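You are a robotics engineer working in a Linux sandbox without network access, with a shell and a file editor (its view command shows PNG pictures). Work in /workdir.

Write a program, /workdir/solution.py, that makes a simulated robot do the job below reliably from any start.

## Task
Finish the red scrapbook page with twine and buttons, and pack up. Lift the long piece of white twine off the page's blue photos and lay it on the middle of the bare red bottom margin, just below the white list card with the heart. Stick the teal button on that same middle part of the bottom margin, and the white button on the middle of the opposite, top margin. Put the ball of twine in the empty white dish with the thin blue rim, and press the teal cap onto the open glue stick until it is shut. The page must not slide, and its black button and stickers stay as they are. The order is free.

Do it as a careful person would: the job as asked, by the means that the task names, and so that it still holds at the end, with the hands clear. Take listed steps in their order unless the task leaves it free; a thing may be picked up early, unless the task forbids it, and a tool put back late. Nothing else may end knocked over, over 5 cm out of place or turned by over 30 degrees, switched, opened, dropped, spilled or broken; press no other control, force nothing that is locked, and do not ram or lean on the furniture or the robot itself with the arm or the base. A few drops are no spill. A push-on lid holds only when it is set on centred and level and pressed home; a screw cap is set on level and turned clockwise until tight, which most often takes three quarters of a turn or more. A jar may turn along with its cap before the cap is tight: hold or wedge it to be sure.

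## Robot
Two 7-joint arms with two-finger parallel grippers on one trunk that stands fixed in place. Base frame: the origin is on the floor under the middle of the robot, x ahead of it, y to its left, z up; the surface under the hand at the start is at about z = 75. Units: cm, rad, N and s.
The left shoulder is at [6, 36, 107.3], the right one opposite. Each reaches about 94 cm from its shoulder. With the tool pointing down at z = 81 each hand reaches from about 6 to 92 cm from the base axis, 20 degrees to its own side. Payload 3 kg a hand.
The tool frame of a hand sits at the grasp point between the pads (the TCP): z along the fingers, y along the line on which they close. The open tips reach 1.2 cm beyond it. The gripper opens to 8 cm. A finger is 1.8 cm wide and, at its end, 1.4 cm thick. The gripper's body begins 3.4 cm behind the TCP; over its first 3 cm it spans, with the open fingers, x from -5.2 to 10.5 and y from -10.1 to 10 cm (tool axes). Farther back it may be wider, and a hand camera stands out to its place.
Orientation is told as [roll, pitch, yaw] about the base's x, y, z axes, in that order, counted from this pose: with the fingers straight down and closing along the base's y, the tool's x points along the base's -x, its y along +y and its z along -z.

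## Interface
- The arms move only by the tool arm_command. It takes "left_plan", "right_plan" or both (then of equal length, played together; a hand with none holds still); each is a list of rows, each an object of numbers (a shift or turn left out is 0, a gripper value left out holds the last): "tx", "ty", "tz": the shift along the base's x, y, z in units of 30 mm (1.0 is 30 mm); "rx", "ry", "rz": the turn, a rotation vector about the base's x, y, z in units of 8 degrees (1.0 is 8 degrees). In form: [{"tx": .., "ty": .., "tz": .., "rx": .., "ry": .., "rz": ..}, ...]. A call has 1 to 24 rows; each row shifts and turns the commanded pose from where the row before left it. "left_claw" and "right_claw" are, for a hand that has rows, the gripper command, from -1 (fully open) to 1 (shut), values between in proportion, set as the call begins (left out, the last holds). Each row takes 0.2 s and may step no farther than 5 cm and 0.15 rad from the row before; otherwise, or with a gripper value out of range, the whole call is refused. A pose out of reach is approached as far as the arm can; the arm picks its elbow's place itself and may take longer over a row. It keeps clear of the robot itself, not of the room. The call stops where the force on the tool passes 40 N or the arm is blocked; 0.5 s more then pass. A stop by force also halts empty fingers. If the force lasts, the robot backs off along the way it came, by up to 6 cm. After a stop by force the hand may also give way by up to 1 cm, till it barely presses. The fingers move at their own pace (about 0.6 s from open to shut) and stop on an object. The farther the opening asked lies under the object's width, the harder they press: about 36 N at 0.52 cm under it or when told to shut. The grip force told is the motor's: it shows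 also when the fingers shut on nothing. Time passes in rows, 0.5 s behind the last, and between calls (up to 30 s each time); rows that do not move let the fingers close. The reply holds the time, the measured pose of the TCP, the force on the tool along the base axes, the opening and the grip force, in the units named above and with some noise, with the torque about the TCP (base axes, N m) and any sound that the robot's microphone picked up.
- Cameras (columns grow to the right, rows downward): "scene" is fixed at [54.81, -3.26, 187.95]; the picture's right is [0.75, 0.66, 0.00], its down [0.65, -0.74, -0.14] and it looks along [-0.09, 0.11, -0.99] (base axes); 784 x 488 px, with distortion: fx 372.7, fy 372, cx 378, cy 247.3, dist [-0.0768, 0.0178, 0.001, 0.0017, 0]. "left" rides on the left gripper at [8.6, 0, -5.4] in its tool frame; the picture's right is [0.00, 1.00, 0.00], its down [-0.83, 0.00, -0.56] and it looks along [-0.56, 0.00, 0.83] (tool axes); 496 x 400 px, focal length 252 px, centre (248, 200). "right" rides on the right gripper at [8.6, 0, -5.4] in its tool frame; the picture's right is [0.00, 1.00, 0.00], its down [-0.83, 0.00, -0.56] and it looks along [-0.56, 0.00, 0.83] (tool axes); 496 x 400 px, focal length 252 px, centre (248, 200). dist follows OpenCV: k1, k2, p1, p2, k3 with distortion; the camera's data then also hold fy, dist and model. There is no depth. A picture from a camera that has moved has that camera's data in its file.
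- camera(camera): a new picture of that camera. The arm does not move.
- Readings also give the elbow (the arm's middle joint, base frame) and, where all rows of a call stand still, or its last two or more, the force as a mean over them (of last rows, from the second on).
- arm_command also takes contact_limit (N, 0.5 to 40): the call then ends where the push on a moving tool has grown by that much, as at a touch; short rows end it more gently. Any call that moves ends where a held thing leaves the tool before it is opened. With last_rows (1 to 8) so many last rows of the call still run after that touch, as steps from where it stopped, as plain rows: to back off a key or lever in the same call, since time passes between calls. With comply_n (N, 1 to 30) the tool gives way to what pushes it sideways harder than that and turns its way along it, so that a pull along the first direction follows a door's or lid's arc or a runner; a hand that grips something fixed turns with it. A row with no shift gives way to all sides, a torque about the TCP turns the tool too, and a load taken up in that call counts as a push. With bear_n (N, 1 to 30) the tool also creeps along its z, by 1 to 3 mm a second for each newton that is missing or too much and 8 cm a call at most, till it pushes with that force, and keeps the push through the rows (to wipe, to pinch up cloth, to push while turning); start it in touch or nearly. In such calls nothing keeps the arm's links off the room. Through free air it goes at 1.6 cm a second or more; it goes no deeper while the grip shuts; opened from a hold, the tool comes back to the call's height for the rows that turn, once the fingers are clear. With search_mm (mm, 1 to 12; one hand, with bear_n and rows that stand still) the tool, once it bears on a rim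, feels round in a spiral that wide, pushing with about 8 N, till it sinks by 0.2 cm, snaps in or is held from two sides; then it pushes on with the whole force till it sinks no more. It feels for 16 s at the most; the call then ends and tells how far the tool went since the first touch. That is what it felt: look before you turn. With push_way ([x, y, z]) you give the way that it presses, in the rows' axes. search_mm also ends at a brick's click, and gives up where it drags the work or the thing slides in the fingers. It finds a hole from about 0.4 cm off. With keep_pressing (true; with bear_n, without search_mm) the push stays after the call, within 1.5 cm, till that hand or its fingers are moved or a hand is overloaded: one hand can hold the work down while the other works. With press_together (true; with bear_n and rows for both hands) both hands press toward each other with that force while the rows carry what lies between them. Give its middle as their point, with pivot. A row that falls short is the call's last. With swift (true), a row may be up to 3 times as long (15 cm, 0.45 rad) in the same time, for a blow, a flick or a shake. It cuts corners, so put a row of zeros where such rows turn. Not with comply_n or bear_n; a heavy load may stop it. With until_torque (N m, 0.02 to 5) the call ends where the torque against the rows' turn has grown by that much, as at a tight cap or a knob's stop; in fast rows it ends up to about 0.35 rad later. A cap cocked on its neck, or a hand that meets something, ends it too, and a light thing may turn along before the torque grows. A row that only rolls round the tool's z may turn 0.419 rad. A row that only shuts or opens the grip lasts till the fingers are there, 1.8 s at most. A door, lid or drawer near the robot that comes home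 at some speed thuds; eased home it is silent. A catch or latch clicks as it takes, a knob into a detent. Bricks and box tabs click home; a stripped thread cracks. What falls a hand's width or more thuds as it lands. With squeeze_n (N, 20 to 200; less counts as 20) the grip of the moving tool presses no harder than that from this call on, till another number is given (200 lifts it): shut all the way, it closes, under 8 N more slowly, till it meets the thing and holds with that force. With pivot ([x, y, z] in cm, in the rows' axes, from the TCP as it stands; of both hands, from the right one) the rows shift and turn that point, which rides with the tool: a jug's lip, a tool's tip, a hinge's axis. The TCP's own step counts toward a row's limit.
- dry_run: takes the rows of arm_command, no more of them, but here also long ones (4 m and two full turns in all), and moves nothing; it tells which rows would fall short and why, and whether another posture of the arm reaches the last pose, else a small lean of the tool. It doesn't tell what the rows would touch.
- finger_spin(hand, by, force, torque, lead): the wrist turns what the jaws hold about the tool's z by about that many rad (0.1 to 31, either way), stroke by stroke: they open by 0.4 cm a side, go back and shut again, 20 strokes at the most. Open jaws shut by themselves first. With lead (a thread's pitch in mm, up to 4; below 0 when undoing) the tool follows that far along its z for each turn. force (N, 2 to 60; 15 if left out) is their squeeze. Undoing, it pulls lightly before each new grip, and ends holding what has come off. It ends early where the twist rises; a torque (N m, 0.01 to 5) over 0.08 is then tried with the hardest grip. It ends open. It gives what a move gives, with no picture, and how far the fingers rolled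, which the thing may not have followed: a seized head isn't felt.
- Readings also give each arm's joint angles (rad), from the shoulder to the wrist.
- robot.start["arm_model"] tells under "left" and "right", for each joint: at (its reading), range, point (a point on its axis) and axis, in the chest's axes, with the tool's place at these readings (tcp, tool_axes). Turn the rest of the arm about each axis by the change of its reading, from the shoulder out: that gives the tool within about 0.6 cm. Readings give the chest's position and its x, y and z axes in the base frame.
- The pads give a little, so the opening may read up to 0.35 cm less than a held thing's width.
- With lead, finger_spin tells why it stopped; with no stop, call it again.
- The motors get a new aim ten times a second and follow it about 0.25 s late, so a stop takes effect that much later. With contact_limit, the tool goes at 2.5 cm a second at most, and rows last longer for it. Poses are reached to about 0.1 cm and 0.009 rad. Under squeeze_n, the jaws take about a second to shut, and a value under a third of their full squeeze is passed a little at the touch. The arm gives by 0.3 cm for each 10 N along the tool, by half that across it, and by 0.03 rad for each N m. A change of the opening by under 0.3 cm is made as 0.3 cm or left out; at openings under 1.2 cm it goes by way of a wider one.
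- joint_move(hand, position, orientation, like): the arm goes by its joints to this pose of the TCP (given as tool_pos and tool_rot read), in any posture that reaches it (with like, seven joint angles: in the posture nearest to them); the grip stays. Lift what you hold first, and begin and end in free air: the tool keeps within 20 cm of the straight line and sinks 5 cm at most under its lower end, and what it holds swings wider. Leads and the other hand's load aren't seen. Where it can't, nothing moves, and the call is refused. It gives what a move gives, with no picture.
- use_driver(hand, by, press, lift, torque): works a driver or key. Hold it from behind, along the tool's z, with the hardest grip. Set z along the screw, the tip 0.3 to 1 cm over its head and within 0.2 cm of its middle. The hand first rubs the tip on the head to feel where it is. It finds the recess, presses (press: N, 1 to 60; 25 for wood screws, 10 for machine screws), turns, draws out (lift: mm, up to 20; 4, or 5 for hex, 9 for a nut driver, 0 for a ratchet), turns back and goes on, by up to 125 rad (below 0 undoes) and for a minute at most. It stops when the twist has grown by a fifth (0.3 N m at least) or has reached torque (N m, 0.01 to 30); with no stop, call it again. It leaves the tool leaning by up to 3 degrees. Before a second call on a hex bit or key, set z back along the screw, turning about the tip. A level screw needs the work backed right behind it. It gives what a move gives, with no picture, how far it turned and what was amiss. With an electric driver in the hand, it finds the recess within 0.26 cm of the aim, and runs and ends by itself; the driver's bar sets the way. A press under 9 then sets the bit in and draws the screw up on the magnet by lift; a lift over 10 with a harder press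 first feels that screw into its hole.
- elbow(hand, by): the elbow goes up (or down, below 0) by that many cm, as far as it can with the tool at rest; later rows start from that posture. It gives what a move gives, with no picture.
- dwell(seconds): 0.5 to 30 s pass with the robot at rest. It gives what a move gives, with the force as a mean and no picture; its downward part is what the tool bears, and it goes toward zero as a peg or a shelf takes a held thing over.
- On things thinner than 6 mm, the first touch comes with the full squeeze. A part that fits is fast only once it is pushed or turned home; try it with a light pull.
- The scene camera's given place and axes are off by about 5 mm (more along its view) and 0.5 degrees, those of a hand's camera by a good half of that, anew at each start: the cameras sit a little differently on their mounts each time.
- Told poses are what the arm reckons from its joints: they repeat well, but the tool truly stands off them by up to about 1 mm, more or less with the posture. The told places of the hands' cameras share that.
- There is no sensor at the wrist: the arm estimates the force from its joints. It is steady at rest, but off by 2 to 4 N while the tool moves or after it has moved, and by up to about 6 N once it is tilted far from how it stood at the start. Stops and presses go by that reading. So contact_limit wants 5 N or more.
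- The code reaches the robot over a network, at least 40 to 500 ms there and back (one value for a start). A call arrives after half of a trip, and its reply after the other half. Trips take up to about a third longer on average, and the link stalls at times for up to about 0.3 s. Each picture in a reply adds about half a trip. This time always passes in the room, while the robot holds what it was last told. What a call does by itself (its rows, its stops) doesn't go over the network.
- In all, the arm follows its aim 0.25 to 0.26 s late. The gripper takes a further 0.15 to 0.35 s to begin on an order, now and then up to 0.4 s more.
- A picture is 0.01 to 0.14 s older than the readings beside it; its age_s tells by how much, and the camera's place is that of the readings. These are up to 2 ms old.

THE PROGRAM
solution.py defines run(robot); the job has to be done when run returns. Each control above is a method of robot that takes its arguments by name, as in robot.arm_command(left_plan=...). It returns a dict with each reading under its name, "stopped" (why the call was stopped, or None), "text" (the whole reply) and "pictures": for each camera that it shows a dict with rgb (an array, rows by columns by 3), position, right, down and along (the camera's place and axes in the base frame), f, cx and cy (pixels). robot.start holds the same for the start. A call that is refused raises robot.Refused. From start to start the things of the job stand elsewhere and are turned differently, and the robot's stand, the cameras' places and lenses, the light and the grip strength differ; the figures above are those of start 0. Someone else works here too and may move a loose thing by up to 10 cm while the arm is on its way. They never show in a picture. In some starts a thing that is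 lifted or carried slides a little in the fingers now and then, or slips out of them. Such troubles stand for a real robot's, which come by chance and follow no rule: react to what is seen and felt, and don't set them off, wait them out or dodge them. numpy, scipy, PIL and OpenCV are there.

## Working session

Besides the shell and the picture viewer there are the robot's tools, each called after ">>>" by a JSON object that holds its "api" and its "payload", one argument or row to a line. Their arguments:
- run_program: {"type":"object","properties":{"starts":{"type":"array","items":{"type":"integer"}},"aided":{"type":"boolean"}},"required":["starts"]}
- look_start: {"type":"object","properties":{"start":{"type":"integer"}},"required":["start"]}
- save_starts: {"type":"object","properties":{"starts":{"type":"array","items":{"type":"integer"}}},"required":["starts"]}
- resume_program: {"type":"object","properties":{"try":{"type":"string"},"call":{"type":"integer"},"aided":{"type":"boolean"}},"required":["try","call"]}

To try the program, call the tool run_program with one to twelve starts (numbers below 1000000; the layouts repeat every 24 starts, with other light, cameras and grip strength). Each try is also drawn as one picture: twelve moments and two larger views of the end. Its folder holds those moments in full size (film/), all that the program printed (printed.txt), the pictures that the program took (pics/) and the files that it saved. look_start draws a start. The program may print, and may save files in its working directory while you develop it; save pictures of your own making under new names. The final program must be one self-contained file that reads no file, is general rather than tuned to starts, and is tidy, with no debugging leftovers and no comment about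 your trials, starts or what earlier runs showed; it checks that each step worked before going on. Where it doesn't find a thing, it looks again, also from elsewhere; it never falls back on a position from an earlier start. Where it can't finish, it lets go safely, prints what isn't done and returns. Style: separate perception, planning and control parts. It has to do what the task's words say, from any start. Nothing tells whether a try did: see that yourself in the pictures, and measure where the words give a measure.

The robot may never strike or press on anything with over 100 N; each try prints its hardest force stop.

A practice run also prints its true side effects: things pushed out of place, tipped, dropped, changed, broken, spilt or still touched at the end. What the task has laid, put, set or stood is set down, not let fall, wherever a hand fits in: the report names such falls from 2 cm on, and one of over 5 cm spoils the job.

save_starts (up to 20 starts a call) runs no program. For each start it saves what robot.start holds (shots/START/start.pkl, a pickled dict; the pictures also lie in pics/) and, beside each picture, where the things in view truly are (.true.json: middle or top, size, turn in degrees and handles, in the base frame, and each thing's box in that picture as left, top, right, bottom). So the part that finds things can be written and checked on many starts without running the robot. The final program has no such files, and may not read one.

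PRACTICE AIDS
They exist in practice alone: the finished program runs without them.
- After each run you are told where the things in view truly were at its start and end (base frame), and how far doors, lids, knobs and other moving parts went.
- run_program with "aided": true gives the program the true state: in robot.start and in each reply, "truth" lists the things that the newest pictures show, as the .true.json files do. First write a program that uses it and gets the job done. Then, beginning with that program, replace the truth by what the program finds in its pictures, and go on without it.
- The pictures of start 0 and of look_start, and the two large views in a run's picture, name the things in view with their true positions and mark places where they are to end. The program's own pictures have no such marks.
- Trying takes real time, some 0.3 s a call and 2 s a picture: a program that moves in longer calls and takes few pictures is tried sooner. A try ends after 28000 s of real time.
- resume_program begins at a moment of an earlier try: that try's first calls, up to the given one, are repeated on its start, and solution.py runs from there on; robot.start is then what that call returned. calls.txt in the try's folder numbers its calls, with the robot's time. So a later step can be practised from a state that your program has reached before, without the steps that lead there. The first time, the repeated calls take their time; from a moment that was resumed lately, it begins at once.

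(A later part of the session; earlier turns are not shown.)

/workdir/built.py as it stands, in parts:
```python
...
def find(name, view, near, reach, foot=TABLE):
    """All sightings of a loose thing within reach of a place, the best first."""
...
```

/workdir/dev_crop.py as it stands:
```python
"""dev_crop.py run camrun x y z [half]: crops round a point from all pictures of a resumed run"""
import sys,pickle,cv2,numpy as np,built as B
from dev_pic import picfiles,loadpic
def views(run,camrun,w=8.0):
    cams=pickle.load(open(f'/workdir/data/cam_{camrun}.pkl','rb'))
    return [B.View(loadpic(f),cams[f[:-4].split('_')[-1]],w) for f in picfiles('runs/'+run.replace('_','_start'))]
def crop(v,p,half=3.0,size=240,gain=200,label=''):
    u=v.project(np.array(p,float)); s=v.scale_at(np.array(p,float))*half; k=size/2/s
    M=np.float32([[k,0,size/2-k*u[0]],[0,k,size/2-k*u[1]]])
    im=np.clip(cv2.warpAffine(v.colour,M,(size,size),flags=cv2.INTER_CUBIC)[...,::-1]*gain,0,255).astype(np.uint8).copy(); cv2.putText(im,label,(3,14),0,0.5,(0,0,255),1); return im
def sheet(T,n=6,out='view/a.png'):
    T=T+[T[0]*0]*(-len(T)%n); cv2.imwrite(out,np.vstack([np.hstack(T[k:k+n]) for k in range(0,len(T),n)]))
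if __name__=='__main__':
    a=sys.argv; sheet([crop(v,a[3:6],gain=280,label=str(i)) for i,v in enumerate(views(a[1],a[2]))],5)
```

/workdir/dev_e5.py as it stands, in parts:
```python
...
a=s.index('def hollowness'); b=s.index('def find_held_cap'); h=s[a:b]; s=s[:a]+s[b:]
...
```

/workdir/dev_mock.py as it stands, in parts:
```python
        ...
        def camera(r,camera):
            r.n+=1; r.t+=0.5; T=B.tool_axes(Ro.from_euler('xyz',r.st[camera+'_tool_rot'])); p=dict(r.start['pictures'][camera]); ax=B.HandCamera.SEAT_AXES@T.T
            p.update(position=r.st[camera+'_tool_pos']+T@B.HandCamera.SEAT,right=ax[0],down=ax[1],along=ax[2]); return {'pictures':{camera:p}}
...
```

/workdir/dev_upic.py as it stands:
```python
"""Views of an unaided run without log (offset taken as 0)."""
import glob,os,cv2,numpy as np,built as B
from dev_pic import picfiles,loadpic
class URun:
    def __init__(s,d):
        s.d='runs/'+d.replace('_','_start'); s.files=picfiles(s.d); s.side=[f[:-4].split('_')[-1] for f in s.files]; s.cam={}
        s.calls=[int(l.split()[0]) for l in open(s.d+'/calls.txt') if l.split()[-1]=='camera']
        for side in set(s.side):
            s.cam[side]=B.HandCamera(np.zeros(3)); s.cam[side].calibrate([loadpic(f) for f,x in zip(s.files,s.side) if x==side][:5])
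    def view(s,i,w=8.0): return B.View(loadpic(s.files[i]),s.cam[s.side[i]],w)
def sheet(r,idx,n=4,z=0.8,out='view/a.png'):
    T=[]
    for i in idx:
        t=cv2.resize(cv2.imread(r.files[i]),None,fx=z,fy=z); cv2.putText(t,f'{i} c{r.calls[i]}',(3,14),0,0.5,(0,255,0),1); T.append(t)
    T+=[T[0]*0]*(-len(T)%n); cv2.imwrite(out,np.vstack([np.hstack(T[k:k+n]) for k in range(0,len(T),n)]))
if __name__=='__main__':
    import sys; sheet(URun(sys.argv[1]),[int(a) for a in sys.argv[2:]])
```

View /workdir/view/a.png

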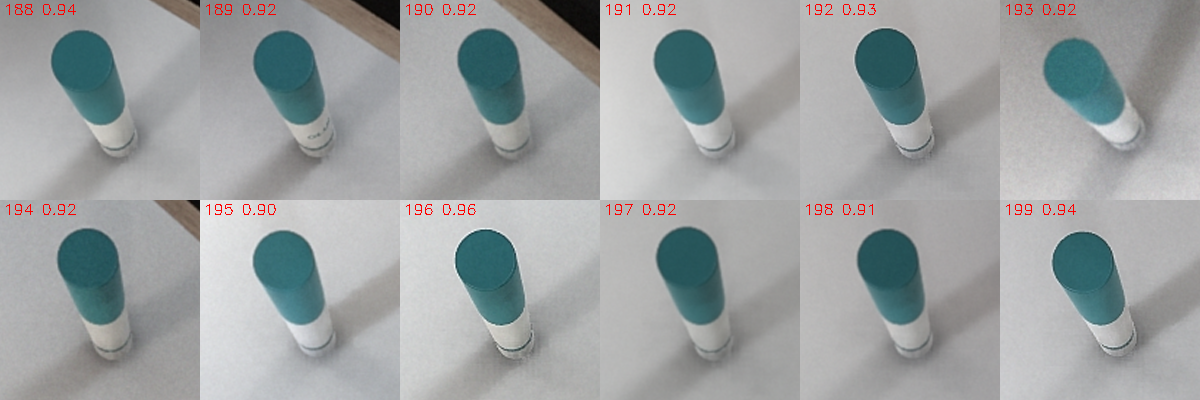

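View /workdir/view/b.png

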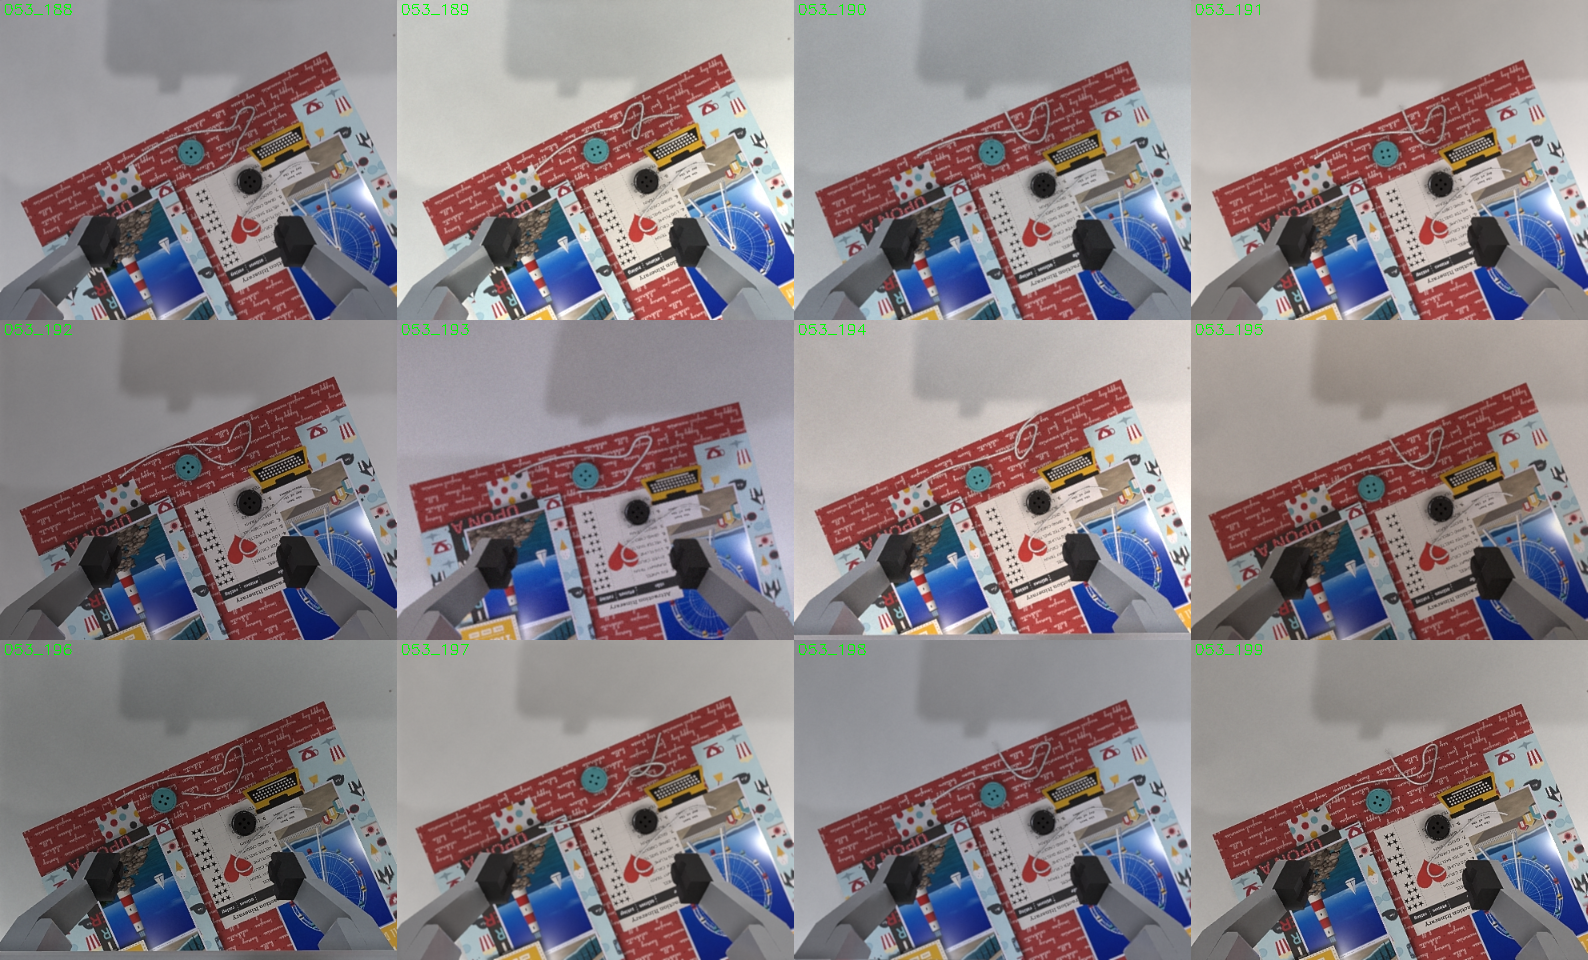

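```bash
cd /workdir && cat dev_ends.py | head -50; ls -d */ ; ls runs 2>/dev/null | tail -15
```

```text
"""Last look at the stick and last look at the margin, for unaided runs."""
import sys
from dev_upic import *
from dev_crop import crop
T=[];U=[]
for name in sys.argv[1:]:
    r=URun(name); n=len(r.files)
    for i in range(n-1,10,-1):
        v=r.view(i)
        s=[x for x in B.find_upright(B.SHUT_STICK_SHAPE,v,v.origin[:2],12) if x.score>0.75]
        if s and v.origin[2]>96: break
    T.append(crop(v,B.at(s[0].xy,81),5,200,190,name[4:]+' %.2f'%s[0].score))
    im=cv2.resize(cv2.imread(r.files[-1]),None,fx=0.8,fy=0.8); cv2.putText(im,name,(3,14),0,0.5,(0,255,0),1); U.append(im)
def grid(T,n): T=T+[T[0]*0]*(-len(T)%n); return np.vstack([np.hstack(T[k:k+n]) for k in range(0,len(T),n)])
cv2.imwrite('view/a.png',grid(T,6)); cv2.imwrite('view/b.png',grid(U,4))
__pycache__/
data/
pics/
runs/
shots/
src/
start0/
view/
052_start185
052_start186
052_start187
053_start188
053_start189
053_start190
053_start191
053_start192
053_start193
053_start194
053_start195
053_start196
053_start197
053_start198
053_start199
```

```bash
cd /workdir && ls runs/053_start197 runs/053_start197/pics | head -80; cat runs/053_start197/printed.txt; for s in 189 190 193; do echo == $s; cat runs/053_start$s/printed.txt; done; cat dev_upic.py
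```

```text
runs/053_start197:
calls.txt
film
film.png
pics
printed.txt
solution.py

runs/053_start197/pics:
000_left.json
000_left.png
000_right.json
000_right.png
000_scene.json
000_scene.png
006_left.json
006_left.png
009_left.json
009_left.png
011_left.json
011_left.png
014_left.json
014_left.png
016_left.json
016_left.png
022_right.json
022_right.png
024_right.json
024_right.png
027_right.json
027_right.png
029_right.json
029_right.png
032_right.json
032_right.png
036_left.json
036_left.png
041_left.json
041_left.png
043_left.json
043_left.png
051_left.json
051_left.png
061_left.json
061_left.png
065_right.json
065_right.png
067_right.json
067_right.png
072_right.json
072_right.png
074_right.json
074_right.png
080_right.json
080_right.png
083_right.json
083_right.png
094_right.json
094_right.png
096_right.json
096_right.png
100_right.json
100_right.png
103_right.json
103_right.png
124_right.json
124_right.png
139_right.json
139_right.png
141_right.json
141_right.png
145_left.json
145_left.png
152_right.json
152_right.png
154_right.json
154_right.png
169_right.json
169_right.png
177_right.json
All done.
== 189
To stick on the white button: the fingers shut to 0.0 cm, not on the white button.
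All done.
== 190
To stick on the teal button: the fingers shut to 0.0 cm, not on the teal button.
All done.
== 193
To stick on the white button: the fingers shut to 0.0 cm, not on the white button.
All done.
"""Views of an unaided run without log (offset taken as 0)."""
import glob,os,cv2,numpy as np,built as B
from dev_pic import picfiles,loadpic
class URun:
    def __init__(s,d):
        s.d='runs/'+d.replace('_','_start'); s.files=picfiles(s.d); s.side=[f[:-4].split('_')[-1] for f in s.files]; s.cam={}
        s.calls=[int(l.split()[0]) for l in open(s.d+'/calls.txt') if l.split()[-1]=='camera']
        for side in set(s.side):
            s.cam[side]=B.HandCamera(np.zeros(3)); s.cam[side].calibrate([loadpic(f) for f,x in zip(s.files,s.side) if x==side][:5])
    def view(s,i,w=8.0): return B.View(loadpic(s.files[i]),s.cam[s.side[i]],w)
def sheet(r,idx,n=4,z=0.8,out='view/a.png'):
    T=[]
    for i in idx:
        t=cv2.resize(cv2.imread(r.files[i]),None,fx=z,fy=z); cv2.putText(t,f'{i} c{r.calls[i]}',(3,14),0,0.5,(0,255,0),1); T.append(t)
    T+=[T[0]*0]*(-len(T)%n); cv2.imwrite(out,np.vstack([np.hstack(T[k:k+n]) for k in range(0,len(T),n)]))
if __name__=='__main__':
    import sys; sheet(URun(sys.argv[1]),[int(a) for a in sys.argv[2:]])
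```

```bash
cd /workdir && wc -l solution.py && cat src/5_job.py
```

```text
1930 solution.py
# ======================================================================================
# The job
# ======================================================================================

class Job:
    """Keeps what is known of the table, and does the steps."""

    TRIES = 4
    NUDGES = 3
    SURVEY = {"left": ((38, 45), (54, 45), (54, 18), (44, 30), (37, 14)),       # places to look down on
              "right": ((38, -8), (54, -8), (54, -32), (45, -20), (38, -32))}

    def __init__(self, robot):
        self.arms = {side: Arm(robot, side) for side in ("left", "right")}
        self.reaches = {side: arm.reach for side, arm in self.arms.items()}
        self.working = None     # the arm that is not at rest
        self.held = None        # the name of the thing in its hand, and the pose that picked it
        self.places = {}        # where each loose thing was last seen
        self.page = None
        self.page_home = None   # where its middle was first seen
        self.earlier = {}       # charts of parts of the page from before the twine was moved
        self.twine = None       # the twine's line as last seen
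        self.laid = {}          # how each button was brought to its margin
        self.bumps = []         # where a button did not lie flat
        self.pressed = set()    # the stick and the buttons, once they are pressed
        self.survey_shifts = itertools.cycle(((0, 0), (-5, 7), (4, -7), (9, 5)))
        self.spot_choices = itertools.cycle(range(3))

    # ---- getting about

    def use(self, side):
        """Gives that arm, with the other one out of its way."""
        if self.working is not self.arms[side]:
            self.rest()
        self.working = self.arms[side]
        return self.working

    def rest(self):
        for arm in self.arms.values():
            if distance(arm.aim.xyz, arm.reach.rest_pose().xyz) > 2:
                arm.go_to_rest()
        self.working = None

    def arm_for(self, xy):
        if self.working and self.working.reach.side * xy[1] > -10:
            return self.working
        return self.use("left" if xy[1] > 5 else "right")

    def obstacles(self, *without):
        tops = {"ball": DISH_FLOOR + SIZES["ball"].height}
        if "cap" not in self.places:
            tops["stick"] = TABLE + CAP_SEAT + SIZES["cap"].height
        return [Obstacle(xy, SIZES[name].radius + 0.1, tops.get(name, TABLE + SIZES[name].height))
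                for name, xy in self.places.items() if name not in without]

    def foot(self, name):
        """The middle of a thing's underside, where it was last seen."""
        xy = self.places[name]
        if name == "ball" and distance(xy, self.places.get("dish", np.inf)) < 3:
            return at(xy, DISH_FLOOR)
        return at(xy, self.page.level(xy) if self.page else TABLE)

    # ---- looking

    def look_down_on(self, xy, height, arm=None, along=None):
        arm = arm or self.arm_for(xy)
        arm.travel(arm.reach.viewpoint(xy, height, along))
        if arm.opening < OPEN - 0.5:
            arm.grip(OPEN)
        return arm.look()

    def survey(self):
        """Views of the near part of the table, each time from elsewhere. They calibrate the cameras."""
        views, shift = [], next(self.survey_shifts)
        for side, stands in self.SURVEY.items():
            arm, pictures = self.use(side), []
            arm.grip(OPEN)
            for xy in stands:
                arm.travel(arm.reach.viewpoint(np.add(xy, shift), 30))
                pictures.append(arm.picture())
            arm.camera.calibrate(pictures)
            views += [View(picture, arm.camera, OPEN) for picture in pictures]
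        return views

    def note(self, names, views):
        """Notes where the views show these things."""
        for name in names:
            self.places.pop(name, None)
            if name in ("stick", "cap") and "teal button" in self.places:       # it has their colour
                radius, height = SIZES["teal button"]
                for view in views:
                    view.hide(cylinder(self.foot("teal button"), radius + 0.3, 0.0, height))
            xy = most_agreed([s for view in views for s in find(name, view, view.origin[:2], 28)])
            if xy is not None:
                self.places[name] = xy

    def search(self, name):
        """Looks for a thing round where it was last seen, and then all over."""
        if name in self.places:
            last = self.places[name]
            self.note([name], [self.look_down_on(np.maximum(last + offset, (28, -np.inf)), 26)
                               for offset in ((-4, 0), (3, 7), (3, -7))])
        if name not in self.places:
            self.note([name], self.survey())
        if name not in self.places:
            raise Trouble(f"the {name} is not to be seen")

    def inspect(self, name):
        """Gives a thing's sighting from close above, and searches for it if it is not there."""
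        for _ in range(3):
            if name in self.places:
                aside = (3, 6) if name == "stick" else (0, 0)       # its glue hides its neck from above
                view = self.look_down_on(self.places[name] + aside, 21)
                seen = find(name, view, self.places[name], 3.0, self.foot(name)[2])
                if seen:
                    self.places[name] = seen[0].xy
                    return seen[0]
            self.search(name)
        raise Trouble(f"the {name} does not show from close by")

    def page_view(self, page, patch):
        arm = self.use(twine_side(self.reaches, page))
        return self.look_down_on(page.place(patch.middle), 18, arm, page.angle)

    def locate_page(self):
        """Finds the page from high above, and then its exact place from close by."""
        near = np.array([68.0, 0.0])
        for offset in ((0, 0), (0, 0), (-6, 4), (-6, -4), (0, 18), (0, -18)):
            overview = self.look_down_on(near + offset, 40)
            middle, page = find_page(overview)
            if page:
                break
            near = near if middle is None else middle
        else:
            raise Trouble("the page is not to be seen")
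        view = self.page_view(page, BOTTOM_MARGIN)
        shift = drift(*(page_chart(each, page, BOTTOM_MARGIN) for each in (view, overview)))
        if shift is None:
            raise Trouble("the page does not show from close by")
        self.page = Page(page.place(shift), page.angle)
        if self.page_home is None:
            self.page_home = self.page.middle
            self.earlier["margin"] = page_chart(view, self.page, BOTTOM_MARGIN)
        return view

    def track_page(self):
        """Makes sure of the page's place. Gives a view of its bottom margin."""
        if self.page is None:
            return self.locate_page()
        view = self.page_view(self.page, BOTTOM_MARGIN)
        shift = drift(page_chart(view, self.page, BOTTOM_MARGIN), self.earlier["margin"])
        if shift is None:
            return self.locate_page()
        self.page = Page(self.page.place(shift), self.page.angle)
        return view

    def page_has_stayed(self):
        self.track_page()
        return distance(self.page.middle, self.page_home) < 1.0

    # ---- picking, carrying and setting down

    def choose_transfer(self, name, transfers):
        """Gives the first of these ways that an arm can go, with its hand open over the thing."""
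        for transfer in transfers[:5]:
            arm = self.use(transfer.side)
            arm.grip(GRASPS[name].opening)
            hover = transfer.pick.raised(HOVER[name])
            try:
                arm.travel(hover)
            except OutOfReach:
                self.rest()
                continue
            above = transfer.place.at_height(SAFE_HEIGHT)
            if arm.reaches(transfer.pick, hover, *arm.reach.swing(hover, above), transfer.place):
                return transfer
        raise Trouble(f"no hand can take the {name} to its place")

    def approach(self, name, spots, target=None, tilts=UPRIGHT):
        """Hovers over a thing till two looks agree on its place. Gives the way to take it."""
        transfer, steady = None, False
        for _ in range(10):
            if name not in self.places:
                self.search(name)
            if transfer is None:
                transfers = plan_transfers(self.reaches, name, self.foot(name), spots, tilts,
                                           self.obstacles(name), self.obstacles(name, target))
                transfer, steady = self.choose_transfer(name, transfers), False
            arm, expected = self.working, self.places[name]
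            seen = find(name, arm.look(), expected, 2.0, self.foot(name)[2])
            if not seen:
                self.search(name)
                transfer = None
                continue
            self.places[name], shift = seen[0].xy, seen[0].xy - expected
            transfer = transfer._replace(pick=transfer.pick.shifted(shift))
            if steady and np.linalg.norm(shift) < 0.15:
                return transfer
            arm.travel(transfer.pick.raised(HOVER[name]))
            transfer, steady = transfer if np.linalg.norm(shift) < 1 else None, True
        raise Trouble(f"the {name} was not seen at rest")

    def holds(self, name):
        return abs(self.working.opening - GRASPS[name].width) < 0.25 * GRASPS[name].width

    def pick_up(self, name, transfer, target=None):
        """Takes the thing under the hand and carries it over its place."""
        arm, pick = self.working, transfer.pick
        if name.endswith("button"):
            arm.descend(pick.raised(1.0))
            touch = arm.lower_to_touch(pick.xyz[2] - 0.6)
            if touch is None or touch > pick.xyz[2] + 0.25:
                raise Trouble(f"the fingertips did not come down beside the {name}")
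            arm.back_off(TIP_GAP)
        else:
            arm.descend(pick)
        arm.grip(0.0, GRASPS[name].squeeze)
        if not self.holds(name):
            raise Trouble(f"the fingers shut to {arm.opening:.1f} cm, not on the {name}")
        self.held = name, pick
        self.carry(transfer.place, target)

    def carry(self, goal, target=None):
        arm, (name, pick) = self.working, self.held
        route = carry_route(arm.reach, name, arm.aim, goal, pick, self.obstacles(name, target))
        arm.move(route[0], pace=arm.SLOW)
        if self.holds(name):
            arm.move(*route[1:], pace=arm.CARRY)
        if not self.holds(name):
            raise Trouble(f"the {name} slipped out of the fingers")

    def set_down(self, height):
        """Lowers the held thing till it bears, which is expected at that height of the TCP."""
        arm = self.working
        if arm.aim.xyz[2] > height + 2.5:
            arm.descend(arm.aim.at_height(height + 2.0))
        touch = arm.lower_to_touch(height - 2.0)
        if touch is None:
            raise Trouble(f"the {self.held[0]} met nothing to stand on")
        return touch

    def let_go(self):
        arm, (name, _) = self.working, self.held
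        if name.endswith("button"):
            arm.back_off(0.22)      # a fingertip that bears on the page or the twine would drag it
            arm.grip(arm.opening + 1.0)
        else:
            arm.grip(GRASPS[name].opening)
        self.held, self.places[name] = None, arm.aim.xyz[:2]
        arm.back_off(HOVER[name])

    def put_back(self):
        """Sets down what the hand still holds, where it was picked up."""
        if self.held and self.holds(self.held[0]):
            pick = self.held[1]
            self.carry(pick)
            self.set_down(pick.xyz[2])
            self.let_go()

    def withdraw(self):
        """Lets go, low over what is under the hand, and takes the hand up."""
        arm = self.working
        if arm is None:
            return
        if self.held:
            if self.holds(self.held[0]):
                arm.lower_to_touch(self.held[1].xyz[2] - 0.5)
            self.places[self.held[0]], self.held = arm.aim.xyz[:2], None
        arm.grip(min(arm.opening + 1.0, OPEN))
        arm.back_off(max(SAFE_HEIGHT - arm.aim.xyz[2], 1.0))

    # ---- things that have slipped and landed wrong way up

    def room_near(self, name):
        """Spots where there is room to turn a thing, other ones each time."""
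        if self.page is None:
            self.locate_page()
        return free_spots(self.page, self.obstacles(name), self.places[name], next(self.spot_choices))

    def mouth_of(self, cap):
        """The heading of the fallen cap's open end."""
        stands = [(cap.xy + 12 * heading(end + aside), end)
                  for end in (cap.angle, cap.angle + np.pi) for aside in (-0.4, 0.4)]
        for xy, end in sorted(stands, key=lambda stand: abs(stand[0][0] - 45)):     # easy reach first
            view = self.look_down_on(xy, 21, along=end + np.pi / 2)
            for seen in find("cap", view, cap.xy, 1.0):
                middle = at(seen.xy, TABLE + SIZES["cap"].radius)
                hollow = hollowness(view, middle, at(heading(end), 0.0))
                if seen.score > 0.8 and hollow is not None:
                    return end if hollow > HOLLOW else end + np.pi
        raise Trouble("the ends of the fallen cap do not show")

    def turn(self, name, seen):
        """Turns the cap by a quarter. Turns a button on to its rim, and drags it till it tips over."""
        spots = self.room_near(name)
        if seen.angle is None:
            transfer = self.approach(name, spots, tilts=[TURNING[::-1] if name == "cap" else TURNING])
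        else:
            transfer = self.choose_transfer(name, plan_rightings(
                self.reaches, self.foot(name), self.mouth_of(seen), spots, self.obstacles(name)))
        self.pick_up(name, transfer)
        self.set_down(transfer.place.xyz[2])
        if name.endswith("button"):
            self.working.drag(-SIZES[name].radius * heading(transfer.place.yaw), 12.0)
        self.let_go()

    def set_right(self, name):
        """Makes sure that the cap or a button is right way up."""
        for _ in range(self.TRIES):
            seen = self.inspect(name)
            if seen.angle is None and not seen.upturned:
                return
            self.turn(name, seen)
        raise Trouble(f"the {name} does not come right way up")

    # ---- the ball

    def ball_is_packed(self):
        if "ball" not in self.places:
            return False
        for aside in ((0, 0), (4, 2)):
            view = self.look_down_on(self.places["ball"] + aside, 24)
            for dish in find_dish(view, self.places["ball"], 11, least_seen=0.6, empty=False):
                for ball in find("ball", view, dish.xy, 2.0, DISH_FLOOR):
                    self.places.update(dish=dish.xy, ball=ball.xy)
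                    return True
        return False

    def pack_ball(self):
        self.inspect("dish")
        transfer = self.approach("ball", [Spot(at(self.places["dish"], DISH_FLOOR))], "dish")
        self.pick_up("ball", transfer, "dish")
        arm = self.working
        view = arm.look()
        ball = arm.aim.xyz + transfer.goal - transfer.place.xyz
        view.hide(cylinder(ball, SIZES["ball"].radius, 0.5, SIZES["ball"].height - 0.5))
        seen = find_dish(view, ball[:2], 3.0, least_seen=0.3)
        if not seen:
            raise Trouble("the dish is not under the ball")
        self.places["dish"] = seen[0].xy
        arm.travel(arm.aim.shifted(seen[0].xy - ball[:2]))
        self.set_down(transfer.place.xyz[2])
        self.let_go()

    # ---- the glue stick

    def stick_is_shut(self):
        if "stick" not in self.pressed:
            return False
        for aside in ((3, 6), (3, -6)):
            view = self.look_down_on(self.places["stick"] + aside, 24)
            for stick in find_upright(SHUT_STICK_SHAPE, view, self.places["stick"], 11):
                if stick.score > 0.75:
                    self.places["stick"] = stick.xy
                    return True
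        return False

    def line_up_cap(self):
        """Brings the held cap close over the stick. Gives the hand's pose with the cap home."""
        arm, foot = self.working, -CAP_HOLD * UP
        for count in range(8):
            view = arm.look()
            cap = find_held_cap(view, view.tcp + foot)
            if cap is None:
                raise Trouble("the cap does not show between the fingers")
            foot = cap - view.tcp
            view.hide(cylinder(cap, SIZES["cap"].radius + 0.05, 0.0, SIZES["cap"].height))
            seen = find("stick", view, cap[:2], 3.0)
            if not seen:
                raise Trouble("the stick is not under the cap")
            self.places["stick"] = seen[0].xy
            miss = seen[0].xy - cap[:2]
            home = arm.aim.over(view.tcp[:2] + miss).at_height(TABLE + CAP_SEAT - foot[2])
            if count and np.linalg.norm(miss) < 0.06 + 0.03 * count:
                return home
            arm.travel(home.raised(SIZES["stick"].height - CAP_SEAT + 1.3))
        raise Trouble("the cap did not come to rest over the stick")

    def slide_cap_on(self, home):
        """Lowers the cap over the stick's neck; where its rim catches, again a little aside."""
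        arm, seat = self.working, home.xyz[2]
        for count in range(24):
            touch = arm.lower_to_touch(seat - 0.5)
            if touch is None or touch > seat + 1.7:
                break
            if touch < seat + 0.7:
                return
            aside = 0.042 * np.sqrt(count) * heading(2.4 * count)       # these fill a disc evenly
            arm.back_off(0.4)
            arm.move(home.shifted(aside).at_height(touch + 0.4), pace=arm.SLOW)
        raise Trouble("the cap did not go over the neck of the stick")

    def shut_stick(self):
        self.pressed.discard("stick")
        self.set_right("cap")
        self.inspect("stick")
        transfer = self.approach("cap", [Spot(at(self.places["stick"], TABLE + CAP_SEAT))], "stick")
        self.pick_up("cap", transfer, "stick")
        arm = self.working
        home = self.line_up_cap()
        self.slide_cap_on(home)
        if arm.press(15.0) > home.xyz[2] + 0.3:
            raise Trouble("the cap did not go home")
        arm.back_off(0.35)
        self.let_go()
        self.places.pop("cap")
        self.pressed.add("stick")

    # ---- the twine

    def find_twine(self):
        """Looks for the twine where the page has changed, and else on the photos."""
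        self.twine = None
        view = self.track_page()
        if "photos" in self.earlier:
            chart = page_chart(view, self.page, BOTTOM_MARGIN)
            self.twine = find_laid_twine(chart, self.earlier["margin"])
        if self.twine is None:
            view = self.page_view(self.page, PHOTOS)
            chart = page_chart(view, self.page, PHOTOS)
            if "photos" in self.earlier:
                self.twine = find_laid_twine(chart, self.earlier["photos"])
            if self.twine is None:
                self.twine = find_twine_on_photos(view, self.page)
            self.earlier.setdefault("photos", chart)
        if self.twine is None:
            raise Trouble("the twine is not to be seen")
        return self.twine

    def pinch(self, pose):
        """Takes the twine between the fingertips."""
        arm = self.working
        arm.travel(pose.raised(2.5))
        arm.grip(PINCH_OPENING)
        arm.descend(pose.raised(0.7))
        touch = arm.lower_to_touch(pose.xyz[2] - 0.5)
        if touch is None or touch > pose.xyz[2] + 0.3:
            raise Trouble("the fingertips did not come down beside the twine")
        arm.grip(0.0)

    def release_twine(self):
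        self.working.grip(PINCH_OPENING)
        self.working.back_off(3.0)

    def carry_twine(self):
        """Lifts the twine whole and lays it along the bottom margin."""
        arm = self.working
        way = plan_lay(arm.reach, self.page, self.twine, self.obstacles())
        if way is None:
            raise Trouble("the fingers do not get at the twine")
        pinch, over, *laying = way
        self.pinch(pinch)
        arm.move(pinch.at_height(over.xyz[2]), pace=1.5)
        arm.move(over, pace=arm.CARRY)
        arm.move(*laying, pace=arm.SLOW)
        self.release_twine()

    def nudge_twine(self, start, goal):
        """Moves a part of the twine a little way, close above the page."""
        self.pinch(start)
        self.working.move(start.raised(0.5), goal.raised(0.5), goal.raised(0.25), pace=0.4)
        self.release_twine()

    def twine_is_laid(self):
        twine = self.find_twine()
        return twine_is_on_margin(self.page, twine, share=0.5, depth=0.5)

    def lay_twine(self):
        self.find_twine()
        self.carry_twine()
        for _ in range(self.NUDGES):
            twine = self.find_twine()
            if twine_is_tidy(self.page, twine) or self.page.outside(BOTTOM_MARGIN, twine).mean() > 1.0:
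                return
            way = plan_nudge(self.working.reach, self.page, twine, self.obstacles())
            if way is None:
                return
            self.nudge_twine(*way)

    # ---- the buttons

    def button_lies_on(self, name, margin):
        """Looks for a button where it was laid, and tells whether it is on its margin."""
        if name not in self.laid:
            return False
        transfer = self.laid[name]
        arm = self.use(transfer.side)
        for height in (HOVER[name], HOVER[name] + 4):
            arm.travel(transfer.place.raised(height))
            arm.grip(GRASPS[name].opening)
            seen = find(name, arm.look(), transfer.goal[:2], 3.0, PAGE_TOP)
            if seen:
                self.places[name] = seen[0].xy
                return self.page.outside(margin, seen[0].xy) < -0.2 and not seen[0].upturned
        return False

    def button_is_stuck(self, name, margin):
        return name in self.pressed and self.button_lies_on(name, margin)

    def lay_button(self, name, margin):
        self.set_right(name)
        if margin is TOP_MARGIN:
            spots = top_margin_spots(self.page)
        else:
            xy, _ = button_spot(self.page, self.bumps + ([] if self.twine is None else list(self.twine)))
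            spots = [Spot(at(xy, PAGE_TOP), yaw=self.page.angle)]
        transfer = self.approach(name, spots)
        self.pick_up(name, transfer)
        self.set_down(transfer.place.xyz[2])
        self.let_go()
        self.laid[name] = transfer

    def stick_button(self, name, margin):
        self.pressed.discard(name)
        if self.page is None:
            self.locate_page()
        if not self.button_lies_on(name, margin):
            self.laid.pop(name, None)
            self.lay_button(name, margin)
            if not self.button_lies_on(name, margin):
                raise Trouble(f"the {name} does not lie on its margin")
        arm = self.working
        face = at(self.places[name], PAGE_TOP + SIZES[name].height)
        top = fingertips_on(face, arm.aim.yaw, arm.aim.tilt)
        arm.grip(0.0)
        arm.descend(top.raised(1.0))
        if arm.lower_to_touch(top.xyz[2] - 0.8) is None:
            raise Trouble(f"the fingertips did not meet the {name}")
        height = arm.press(10.0)
        arm.back_off(4.0)
        if height > top.xyz[2] + 0.15:
            self.bumps.append(self.places[name])
            del self.laid[name]
            raise Trouble(f"the {name} does not lie flat")
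        self.pressed.add(name)

    # ---- all of it

    def safely(self, aim, action):
        """Gives what an action gives, or False after trouble, with the hands made safe."""
        try:
            return action()
        except Trouble as trouble:
            print(f"To {aim}: {trouble}.")
        for remedy in (self.put_back, self.withdraw, self.rest):
            try:
                remedy()
            except Trouble as trouble:
                print(f"In getting clear: {trouble}.")
        return False

    def attempt(self, aim, do, is_done):
        """Does a step till it is seen to be done. Tells whether it is."""
        for _ in range(self.TRIES):
            self.safely(aim, do)
            if self.safely(aim, is_done):
                return True
        return False

    def run(self):
        steps = [("put the ball in the dish", self.pack_ball, self.ball_is_packed),
                 ("shut the glue stick", self.shut_stick, self.stick_is_shut),
                 ("lay the twine", self.lay_twine, self.twine_is_laid)]
        steps += [(f"stick on the {name}", partial(self.stick_button, name, margin),
                   partial(self.button_is_stuck, name, margin))
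                  for name, margin in (("teal button", BOTTOM_MARGIN), ("white button", TOP_MARGIN))]
        self.safely("look over the table", lambda: self.note(SIZES, self.survey()))
        for step in steps:
            self.attempt(*step)
        undone = [aim for aim, do, is_done in steps[::-1]
                  if not (self.safely(aim, is_done) or self.attempt(aim, do, is_done))]
        if not self.safely("check the page", self.page_has_stayed):
            undone.append("keep the page from sliding")
        self.safely("take the hands away", self.rest)
        print("Not done: " + "; ".join(undone) + "." if undone else "All done.")


def run(robot):
    Job(robot).run()
```

```bash
cd /workdir && python - <<'E'
from dev_upic import *
r=URun('053_197')
print(len(r.files), r.calls[-12:])
im=cv2.imread(r.files[-1])
c=im[70:270,130:400]
cv2.imwrite('view/a.png',cv2.resize(c,None,fx=4,fy=4,interpolation=cv2.INTER_CUBIC))
E
for s in 189 190 193; do echo == $s; head -3 runs/053_start$s/calls.txt; wc -l runs/053_start$s/calls.txt; done; cat dev_teal.py
```

```text
44 [147, 150, 154, 156, 170, 178, 181, 185, 188, 190, 193, 196]
== 189
1 3.4 s arm_command
2 6.9 s arm_command
3 7.7 s arm_command
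207 runs/053_start189/calls.txt
== 190
1 3.4 s arm_command
2 6.2 s arm_command
3 7.0 s arm_command
214 runs/053_start190/calls.txt
== 193
1 3.6 s arm_command
2 6.2 s arm_command
3 7.1 s arm_command
209 runs/053_start193/calls.txt
"""Crops of the teal button in the last picture that shows it close by."""
import sys
from dev_upic import *
T=[]
for name in sys.argv[1:]:
    r=URun(name)
    for i in range(len(r.files)-1,10,-1):
        v=r.view(i,4.0)
        if v.tcp[2]>84: continue
        s=B.find('teal button',v,v.tcp[:2],3.0,B.PAGE_TOP)
        if s: break
    else: print(name,'none'); continue
    ch=B.Chart(v,s[0].xy,(3.3,4.2),75.3,31,B.heading(np.radians([-5,85])))
    im=np.clip(ch.colour[...,::-1]*190,0,255).astype(np.uint8).copy(); cv2.putText(im,name,(3,14),0,0.5,(0,255,0),1); T.append(im)
n=6; T+=[T[0]*0]*(-len(T)%n); cv2.imwrite('view/a.png',np.vstack([np.hstack(T[k:k+n]) for k in range(0,len(T),n)]))
```

View /workdir/view/a.png

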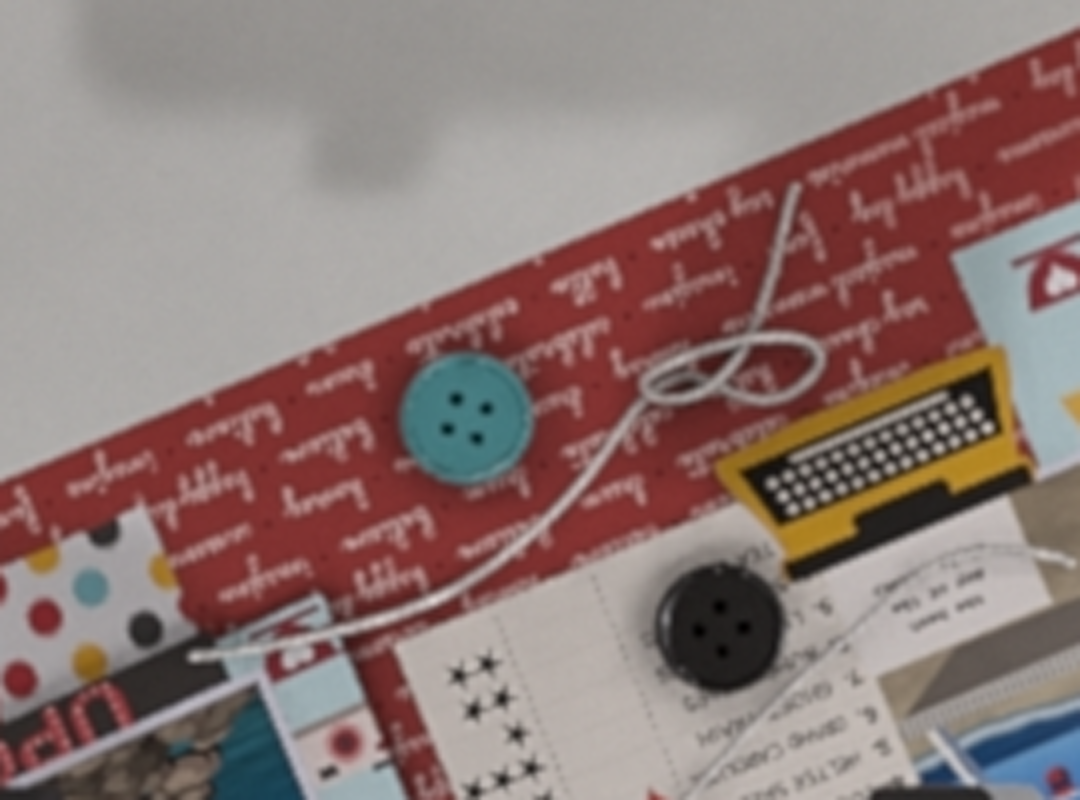

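```bash
cd /workdir && python - <<'E'
from dev_upic import *
for s,name in ((189,'white button'),(190,'teal button'),(193,'white button')):
    r=URun(f'053_{s}')
    print('==',s,name)
    for i in range(20,len(r.files)):
        v=r.view(i,4.0)
        if v.tcp[2]>99: continue
        f=B.find(name,v,v.tcp[:2],14.0,B.TABLE)
        print(i,r.calls[i],r.side[i],np.round(v.tcp,1),[(np.round(x.xy,1),round(x.score,2)) for x in f[:1]])
E
```

```text
== 189 white button
20 65 right [ 29.1 -24.7  87.5] []
21 67 right [ 29.1 -24.8  87.5] []
22 76 right [ 37.1 -15.6  89.7] [(array([ 33.4, -14.7]), 1.0)]
24 81 right [61.4 -2.4 83.6] [(array([60.9, -1.5]), 0.46)]
25 84 right [64.4 -5.5 83.8] [(array([61.1, -1.6]), 0.49)]
26 101 right [61.5 -2.4 83.7] [(array([61. , -1.5]), 0.45)]
27 103 right [61.5 -2.4 83.7] [(array([61. , -1.5]), 0.47)]
28 105 right [31.2 11.3 86.8] []
29 109 right [28.5  6.1 81.3] []
30 111 right [28.4  6.1 81.2] []
31 124 right [57.3  0.3 81.3] [(array([60.6, -1.4]), 0.52)]
32 132 right [57.3  0.3 81.3] [(array([60.6, -1.4]), 0.52)]
33 135 right [ 38.  -11.1  86.7] [(array([ 33.4, -14.7]), 0.96)]
34 139 right [ 33.3 -14.8  81.5] [(array([ 33.4, -14.7]), 0.94)]
35 141 right [ 33.4 -14.8  81.6] [(array([ 33.4, -14.7]), 0.94)]
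36 151 right [ 38.1 -11.2  86.7] []
37 153 right [ 34.1 -10.6  91.7] [(array([ 26.7, -20.2]), 1.0)]
38 155 right [41.  -3.6 91.7] []
39 157 right [ 42.  -19.2  91.8] []
40 159 right [ 31.3 -16.7  86.7] [(array([ 26.7, -20.2]), 1.0)]
41 163 right [ 26.7 -20.3  81.6] [(array([ 26.7, -20.3]), 1.0)]
42 165 right [ 26.7 -20.4  81.5] [(array([ 26.6, -20.3]), 0.97)]
43 180 right [82.6 -5.4 81.6] [(array([82.5, -5.4]), 0.97)]
44 188 right [82.6 -5.3 81.6] [(array([82.5, -5.4]), 1.0)]
45 191 right [82.7 -5.4 81.6] [(array([82.5, -5.4]), 1.0)]
46 195 right [57.3  0.4 81.4] [(array([60.7, -1.4]), 0.52)]
47 198 right [61.5 -2.3 83.8] []
48 200 right [ 37.3 -15.5  89.7] []
49 203 left [40.5 47.5 89.7] []
50 206 right [61.6 -2.3 83.8] []
== 190 teal button
20 65 right [ 28.5 -20.8  87.6] []
21 77 right [ 36.1 -11.   89.7] []
23 82 right [61.6  2.9 83.6] []
24 85 right [64.2 -0.9 83.8] []
25 102 right [61.7  2.9 83.7] []
26 104 right [61.7  3.  83.7] []
27 106 right [27.2  9.2 86.8] [(array([24.6,  4. ]), 0.82)]
28 110 right [24.7  3.9 81.3] [(array([24.6,  3.9]), 0.76)]
29 112 right [24.7  3.9 81.3] [(array([24.6,  3.9]), 0.75)]
30 122 right [27.1  9.1 86.7] []
31 124 right [30.9  9.3 91.9] []
32 127 left [32.1  6.2 91.8] []
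33 129 left [31.1 -8.5 91.7] [(array([24.7, -5.1]), 0.91)]
34 131 left [ 27.  -10.2  86.8] [(array([24.6, -5.1]), 0.76)]
35 135 left [24.6 -5.  81.3] [(array([24.5, -5. ]), 0.88)]
36 137 left [24.5 -5.  81.3] [(array([24.5, -4.9]), 0.85)]
37 151 left [57.4  4.9 81.4] [(array([57.5,  4.9]), 1.0)]
38 159 left [57.4  4.9 81.4] [(array([57.4,  4.9]), 1.0)]
39 162 left [34.6 -4.3 86.7] []
40 167 right [31.   0.1 81.6] []
41 169 right [31.   0.1 81.6] []
42 184 right [82.6 -0.4 81.6] []
43 192 right [82.6 -0.4 81.6] []
44 195 right [82.7 -0.3 81.7] []
45 200 left [57.3  4.9 81.4] [(array([57.4,  4.9]), 0.99)]
46 204 right [61.7  2.9 83.9] [(array([57.4,  5. ]), 1.0)]
47 206 right [ 36.1 -10.9  89.8] []
48 210 left [33.5 15.9 89.8] []
49 213 right [61.8  3.  83.8] [(array([57.4,  5. ]), 1.0)]
== 193 white button
20 65 right [ 38.4 -34.8  87.6] []
21 75 right [ 47.4 -27.6  89.8] [(array([ 51.9, -29.2]), 0.94)]
23 80 right [ 67.1 -11.2  83.7] [(array([ 66.2, -11.5]), 0.56)]
24 83 right [ 70.4 -14.9  83.7] [(array([ 66.4, -11.7]), 0.55)]
25 100 right [ 67.3 -11.3  83.8] [(array([ 66.2, -11.6]), 0.55)]
26 102 right [ 67.3 -11.5  83.7] [(array([ 66.2, -11.6]), 0.51)]
27 104 right [44.9  2.5 86.8] []
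28 109 left [40.6 -1.5 81.2] []
29 111 left [40.6 -1.5 81.2] []
30 124 left [ 62.4 -10.5  81.3] []
31 132 left [ 62.3 -10.5  81.3] [(array([ 65.7, -11.6]), 0.49)]
32 135 right [ 57.7 -28.2  86.7] [(array([ 52. , -29.2]), 1.0)]
33 139 right [ 51.8 -29.2  81.5] [(array([ 51.9, -29.2]), 1.0)]
34 141 right [ 51.8 -29.2  81.5] [(array([ 51.9, -29.1]), 1.0)]
35 151 right [ 57.7 -28.4  86.7] []
36 153 right [ 54.  -28.2  91.7] [(array([ 43.4, -24.6]), 1.0)]
37 155 right [ 60.9 -20.5  91.8] []
38 157 right [ 61.1 -36.1  91.7] []
39 159 right [ 49.  -23.   86.8] [(array([ 43.4, -24.6]), 1.0)]
40 163 right [ 43.3 -24.6  81.6] [(array([ 43.3, -24.6]), 1.0)]
41 165 right [ 43.3 -24.6  81.5] [(array([ 43.3, -24.6]), 0.97)]
42 179 right [ 87.9 -15.6  81.6] [(array([ 87.8, -15.5]), 1.0)]
43 187 right [ 87.9 -15.5  81.6] [(array([ 87.8, -15.6]), 1.0)]
44 190 right [ 87.9 -15.5  81.6] [(array([ 87.8, -15.6]), 1.0)]
45 195 left [ 62.3 -10.5  81.4] []
46 199 right [ 67.2 -11.4  83.8] [(array([ 66.2, -11.6]), 0.58)]
47 201 right [ 47.4 -27.5  89.8] []
48 205 left [50.  44.  89.7] []
49 208 right [ 67.3 -11.4  83.7] [(array([ 66.3, -11.6]), 0.56)]
```

```bash
cd /workdir && sed -n 138,152p runs/053_start189/calls.txt; echo; sed -n 110,122p runs/053_start190/calls.txt; echo; sed -n 139,151p runs/053_start193/calls.txt; grep -n "def descend" -A14 src/4_control.py; grep -n "def lower_to_touch" -A28 src/4_control.py
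cat > solution.py <<'E'
import numpy as np
def run(robot):
    s = robot.start
    print({k: s[k] for k in s if k.startswith("right_") and ("pos" in k or "width" in k)})
    robot.camera(camera="right")
    robot.camera(camera="scene")
E
```

```text
138 294.9 s dry_run
139 295.1 s camera
140 296.4 s arm_command
141 296.6 s camera
142 299.9 s arm_command
143 304.2 s arm_command
144 305.5 s arm_command
145 307.9 s arm_command
146 309.1 s arm_command
147 314.2 s arm_command
148 318.1 s arm_command
149 321.9 s arm_command
150 323.6 s arm_command
151 323.9 s camera
152 325.7 s arm_command

110 242.0 s camera
111 243.3 s arm_command
112 243.4 s camera
113 246.7 s arm_command
114 250.2 s arm_command
115 251.4 s arm_command
116 253.8 s arm_command
117 255.1 s arm_command
118 260.1 s arm_command
119 265.1 s arm_command
120 270.1 s arm_command
121 271.7 s arm_command
122 271.8 s camera

139 303.6 s camera
140 304.9 s arm_command
141 305.0 s camera
142 308.2 s arm_command
143 312.6 s arm_command
144 313.9 s arm_command
145 315.7 s arm_command
146 316.9 s arm_command
147 322.0 s arm_command
148 325.0 s arm_command
149 328.3 s arm_command
150 330.3 s arm_command
151 330.5 s camera
104:    def descend(self, pose):
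105-        """Goes down to a pose among things, ready to stop at a touch."""
106-        self.move(pose, pace=0.4, contact_limit=8.0)
107-
108-    def lower_to_touch(self, lowest):
109-        """Creeps down till it touches. Gives the TCP's height then, or None."""
110-        stopped = self._follow([self.aim.at_height(lowest)], self.CREEP, 0, contact_limit=5.0)
111-        return float(self.aim.xyz[2]) if stopped else None
112-
113-    def press(self, force):
114-        """Presses straight down for a moment on what it touches. Gives the TCP's height then."""
115-        self._command([{}] * 8, bear_n=force, push_way=[0.0, 0.0, -1.0])
116-        self.aim = self._rebase()
117-        return float(self.aim.xyz[2])
118-
108:    def lower_to_touch(self, lowest):
109-        """Creeps down till it touches. Gives the TCP's height then, or None."""
110-        stopped = self._follow([self.aim.at_height(lowest)], self.CREEP, 0, contact_limit=5.0)
111-        return float(self.aim.xyz[2]) if stopped else None
112-
113-    def press(self, force):
114-        """Presses straight down for a moment on what it touches. Gives the TCP's height then."""
115-        self._command([{}] * 8, bear_n=force, push_way=[0.0, 0.0, -1.0])
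116-        self.aim = self._rebase()
117-        return float(self.aim.xyz[2])
118-
119-    def drag(self, shift, force):
120-        """Bears down on what it holds, with the lightest grip, and moves so far along the table."""
121-        self.grip(0.0, 20)
122-        self._follow([self.aim.shifted(shift)], 0.1, 1, bear_n=force, push_way=[0.0, 0.0, -1.0])
123-        self.aim = self._rebase()
124-        self.back_off(0.03 * force)
125-
126-    def back_off(self, height):
127-        """Rises by about so much after a touch or a push."""
128-        self._follow([self.aim.raised(height)], self.SLOW, 2)
129-        self.aim = self._rebase()
130-
131-    def go_to_rest(self):
132-        """Goes to the pose of rest; from a twisted posture, by the joints."""
133-        rest = self.reach.rest_pose()
134-        try:
135-            self.travel(rest)
136-            if abs(self.read("joint angles")[2] - self.easy_posture[2]) < 1.0:
```

>>> {"api": "resume_program", "payload": {
  "try": "053_start189",
  "call": 142
}}

```text
start 189: the program ran to its end; ended at 300 s after 2 calls; force stops 0; side effects: none; picture: runs/054_start189/film.png
truly, at the start (base frame, cm): long piece of twine middle [67.8, -8.1, 75.5]; page bottom margin top [56.8, 0.4, 75.0], turned -95.0 degrees; self-adhesive button middle [33.5, -14.8, 75.3], turned 159.0 degrees; page top margin top [82.5, -5.4, 75.0], turned -95.0 degrees; self-adhesive button middle [28.5, 6.1, 75.3], turned -30.0 degrees; ball of twine middle [30.1, 29.4, 78.3], turned -130.0 degrees; bead dish middle [34.6, 45.5, 76.2], turned -32.0 degrees; glue stick middle [29.1, -24.9, 79.1], turned 170.0 degrees; ticket booth sticker middle [68.3, -13.1, 75.6], turned -90.0 degrees; self-adhesive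 button middle [67.0, -33.5, 75.3], turned -90.0 degrees; self-adhesive button middle [62.1, 2.5, 75.4], turned -70.0 degrees; short piece of twine middle [64.1, 3.7, 75.3]; film strip paper middle [59.3, 28.9, 75.0], its own corners [[56.6, 29.8, 75.0], [57.7, 26.6, 75.0], [62.0, 28.1, 75.0], [61.0, 31.3, 75.0]], 100% lying open; self-adhesive button middle [67.5, -38.5, 75.3], turned -65.0 degrees; paper camera middle [59.3, 31.2, 75.2], its own corners [[57.5, 33.4, 75.2], [56.4, 30.8, 75.2], [61.1, 28.9, 75.2], [62.2, 31.5, 75.3]], 100% lying open; brown tape roll middle [68.7, 23.6, 75.3], turned -90.0 degrees
truly, at the end (base frame, cm): long piece of twine middle [56.6, 2.1, 75.1]; page bottom margin top [56.8, 0.5, 75.0], turned -95.0 degrees; self-adhesive button middle [26.7, -20.3, 75.3], turned 153.0 degrees; page top margin top [82.5, -5.4, 75.0], turned -95.0 degrees; self-adhesive button middle [57.5, 0.2, 75.3], turned -102.0 degrees; ball of twine middle [34.7, 45.6, 79.1], turned -96.0 degrees; bead dish middle [34.6, 45.5, 76.2], turned -32.0 degrees; glue stick middle [29.3, -24.9, 79.1], turned 170.0 degrees; self-adhesive button middle [62.1, 2.6, 75.4], turned -70.0 degrees; ticket booth sticker middle [68.3, -13.1, 75.6], turned -90.0 degrees; heart sticker middle [65.3, 0.0, 75.2], turned -90.0 degrees; short piece of twine middle [64.1, 3.7, 75.3]; scrapbook page middle [69.6, -2.0, 75.2], turned -95.0 degrees; self-adhesive button middle [67.0, -33.5, 75.3], turned -90.0 degrees; paper word strip middle [56.0, 36.4, 75.1], its own corners [[55.8, 37.8, 75.1], [55.7, 35.0, 75.1], [56.2, 34.9, 75.1], [56.3, 37.8, 75.1]], 100% lying open; paper label middle [56.9, 35.8, 75.2], its own corners [[56.9, 37.2, 75.2], [56.4, 34.5, 75.2], [56.9,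 34.3, 75.2], [57.4, 37.1, 75.2]], 100% lying open
{'right_tool_pos': [33.42, -14.93, 77.47], 'right_grip_width': 4.6}
```

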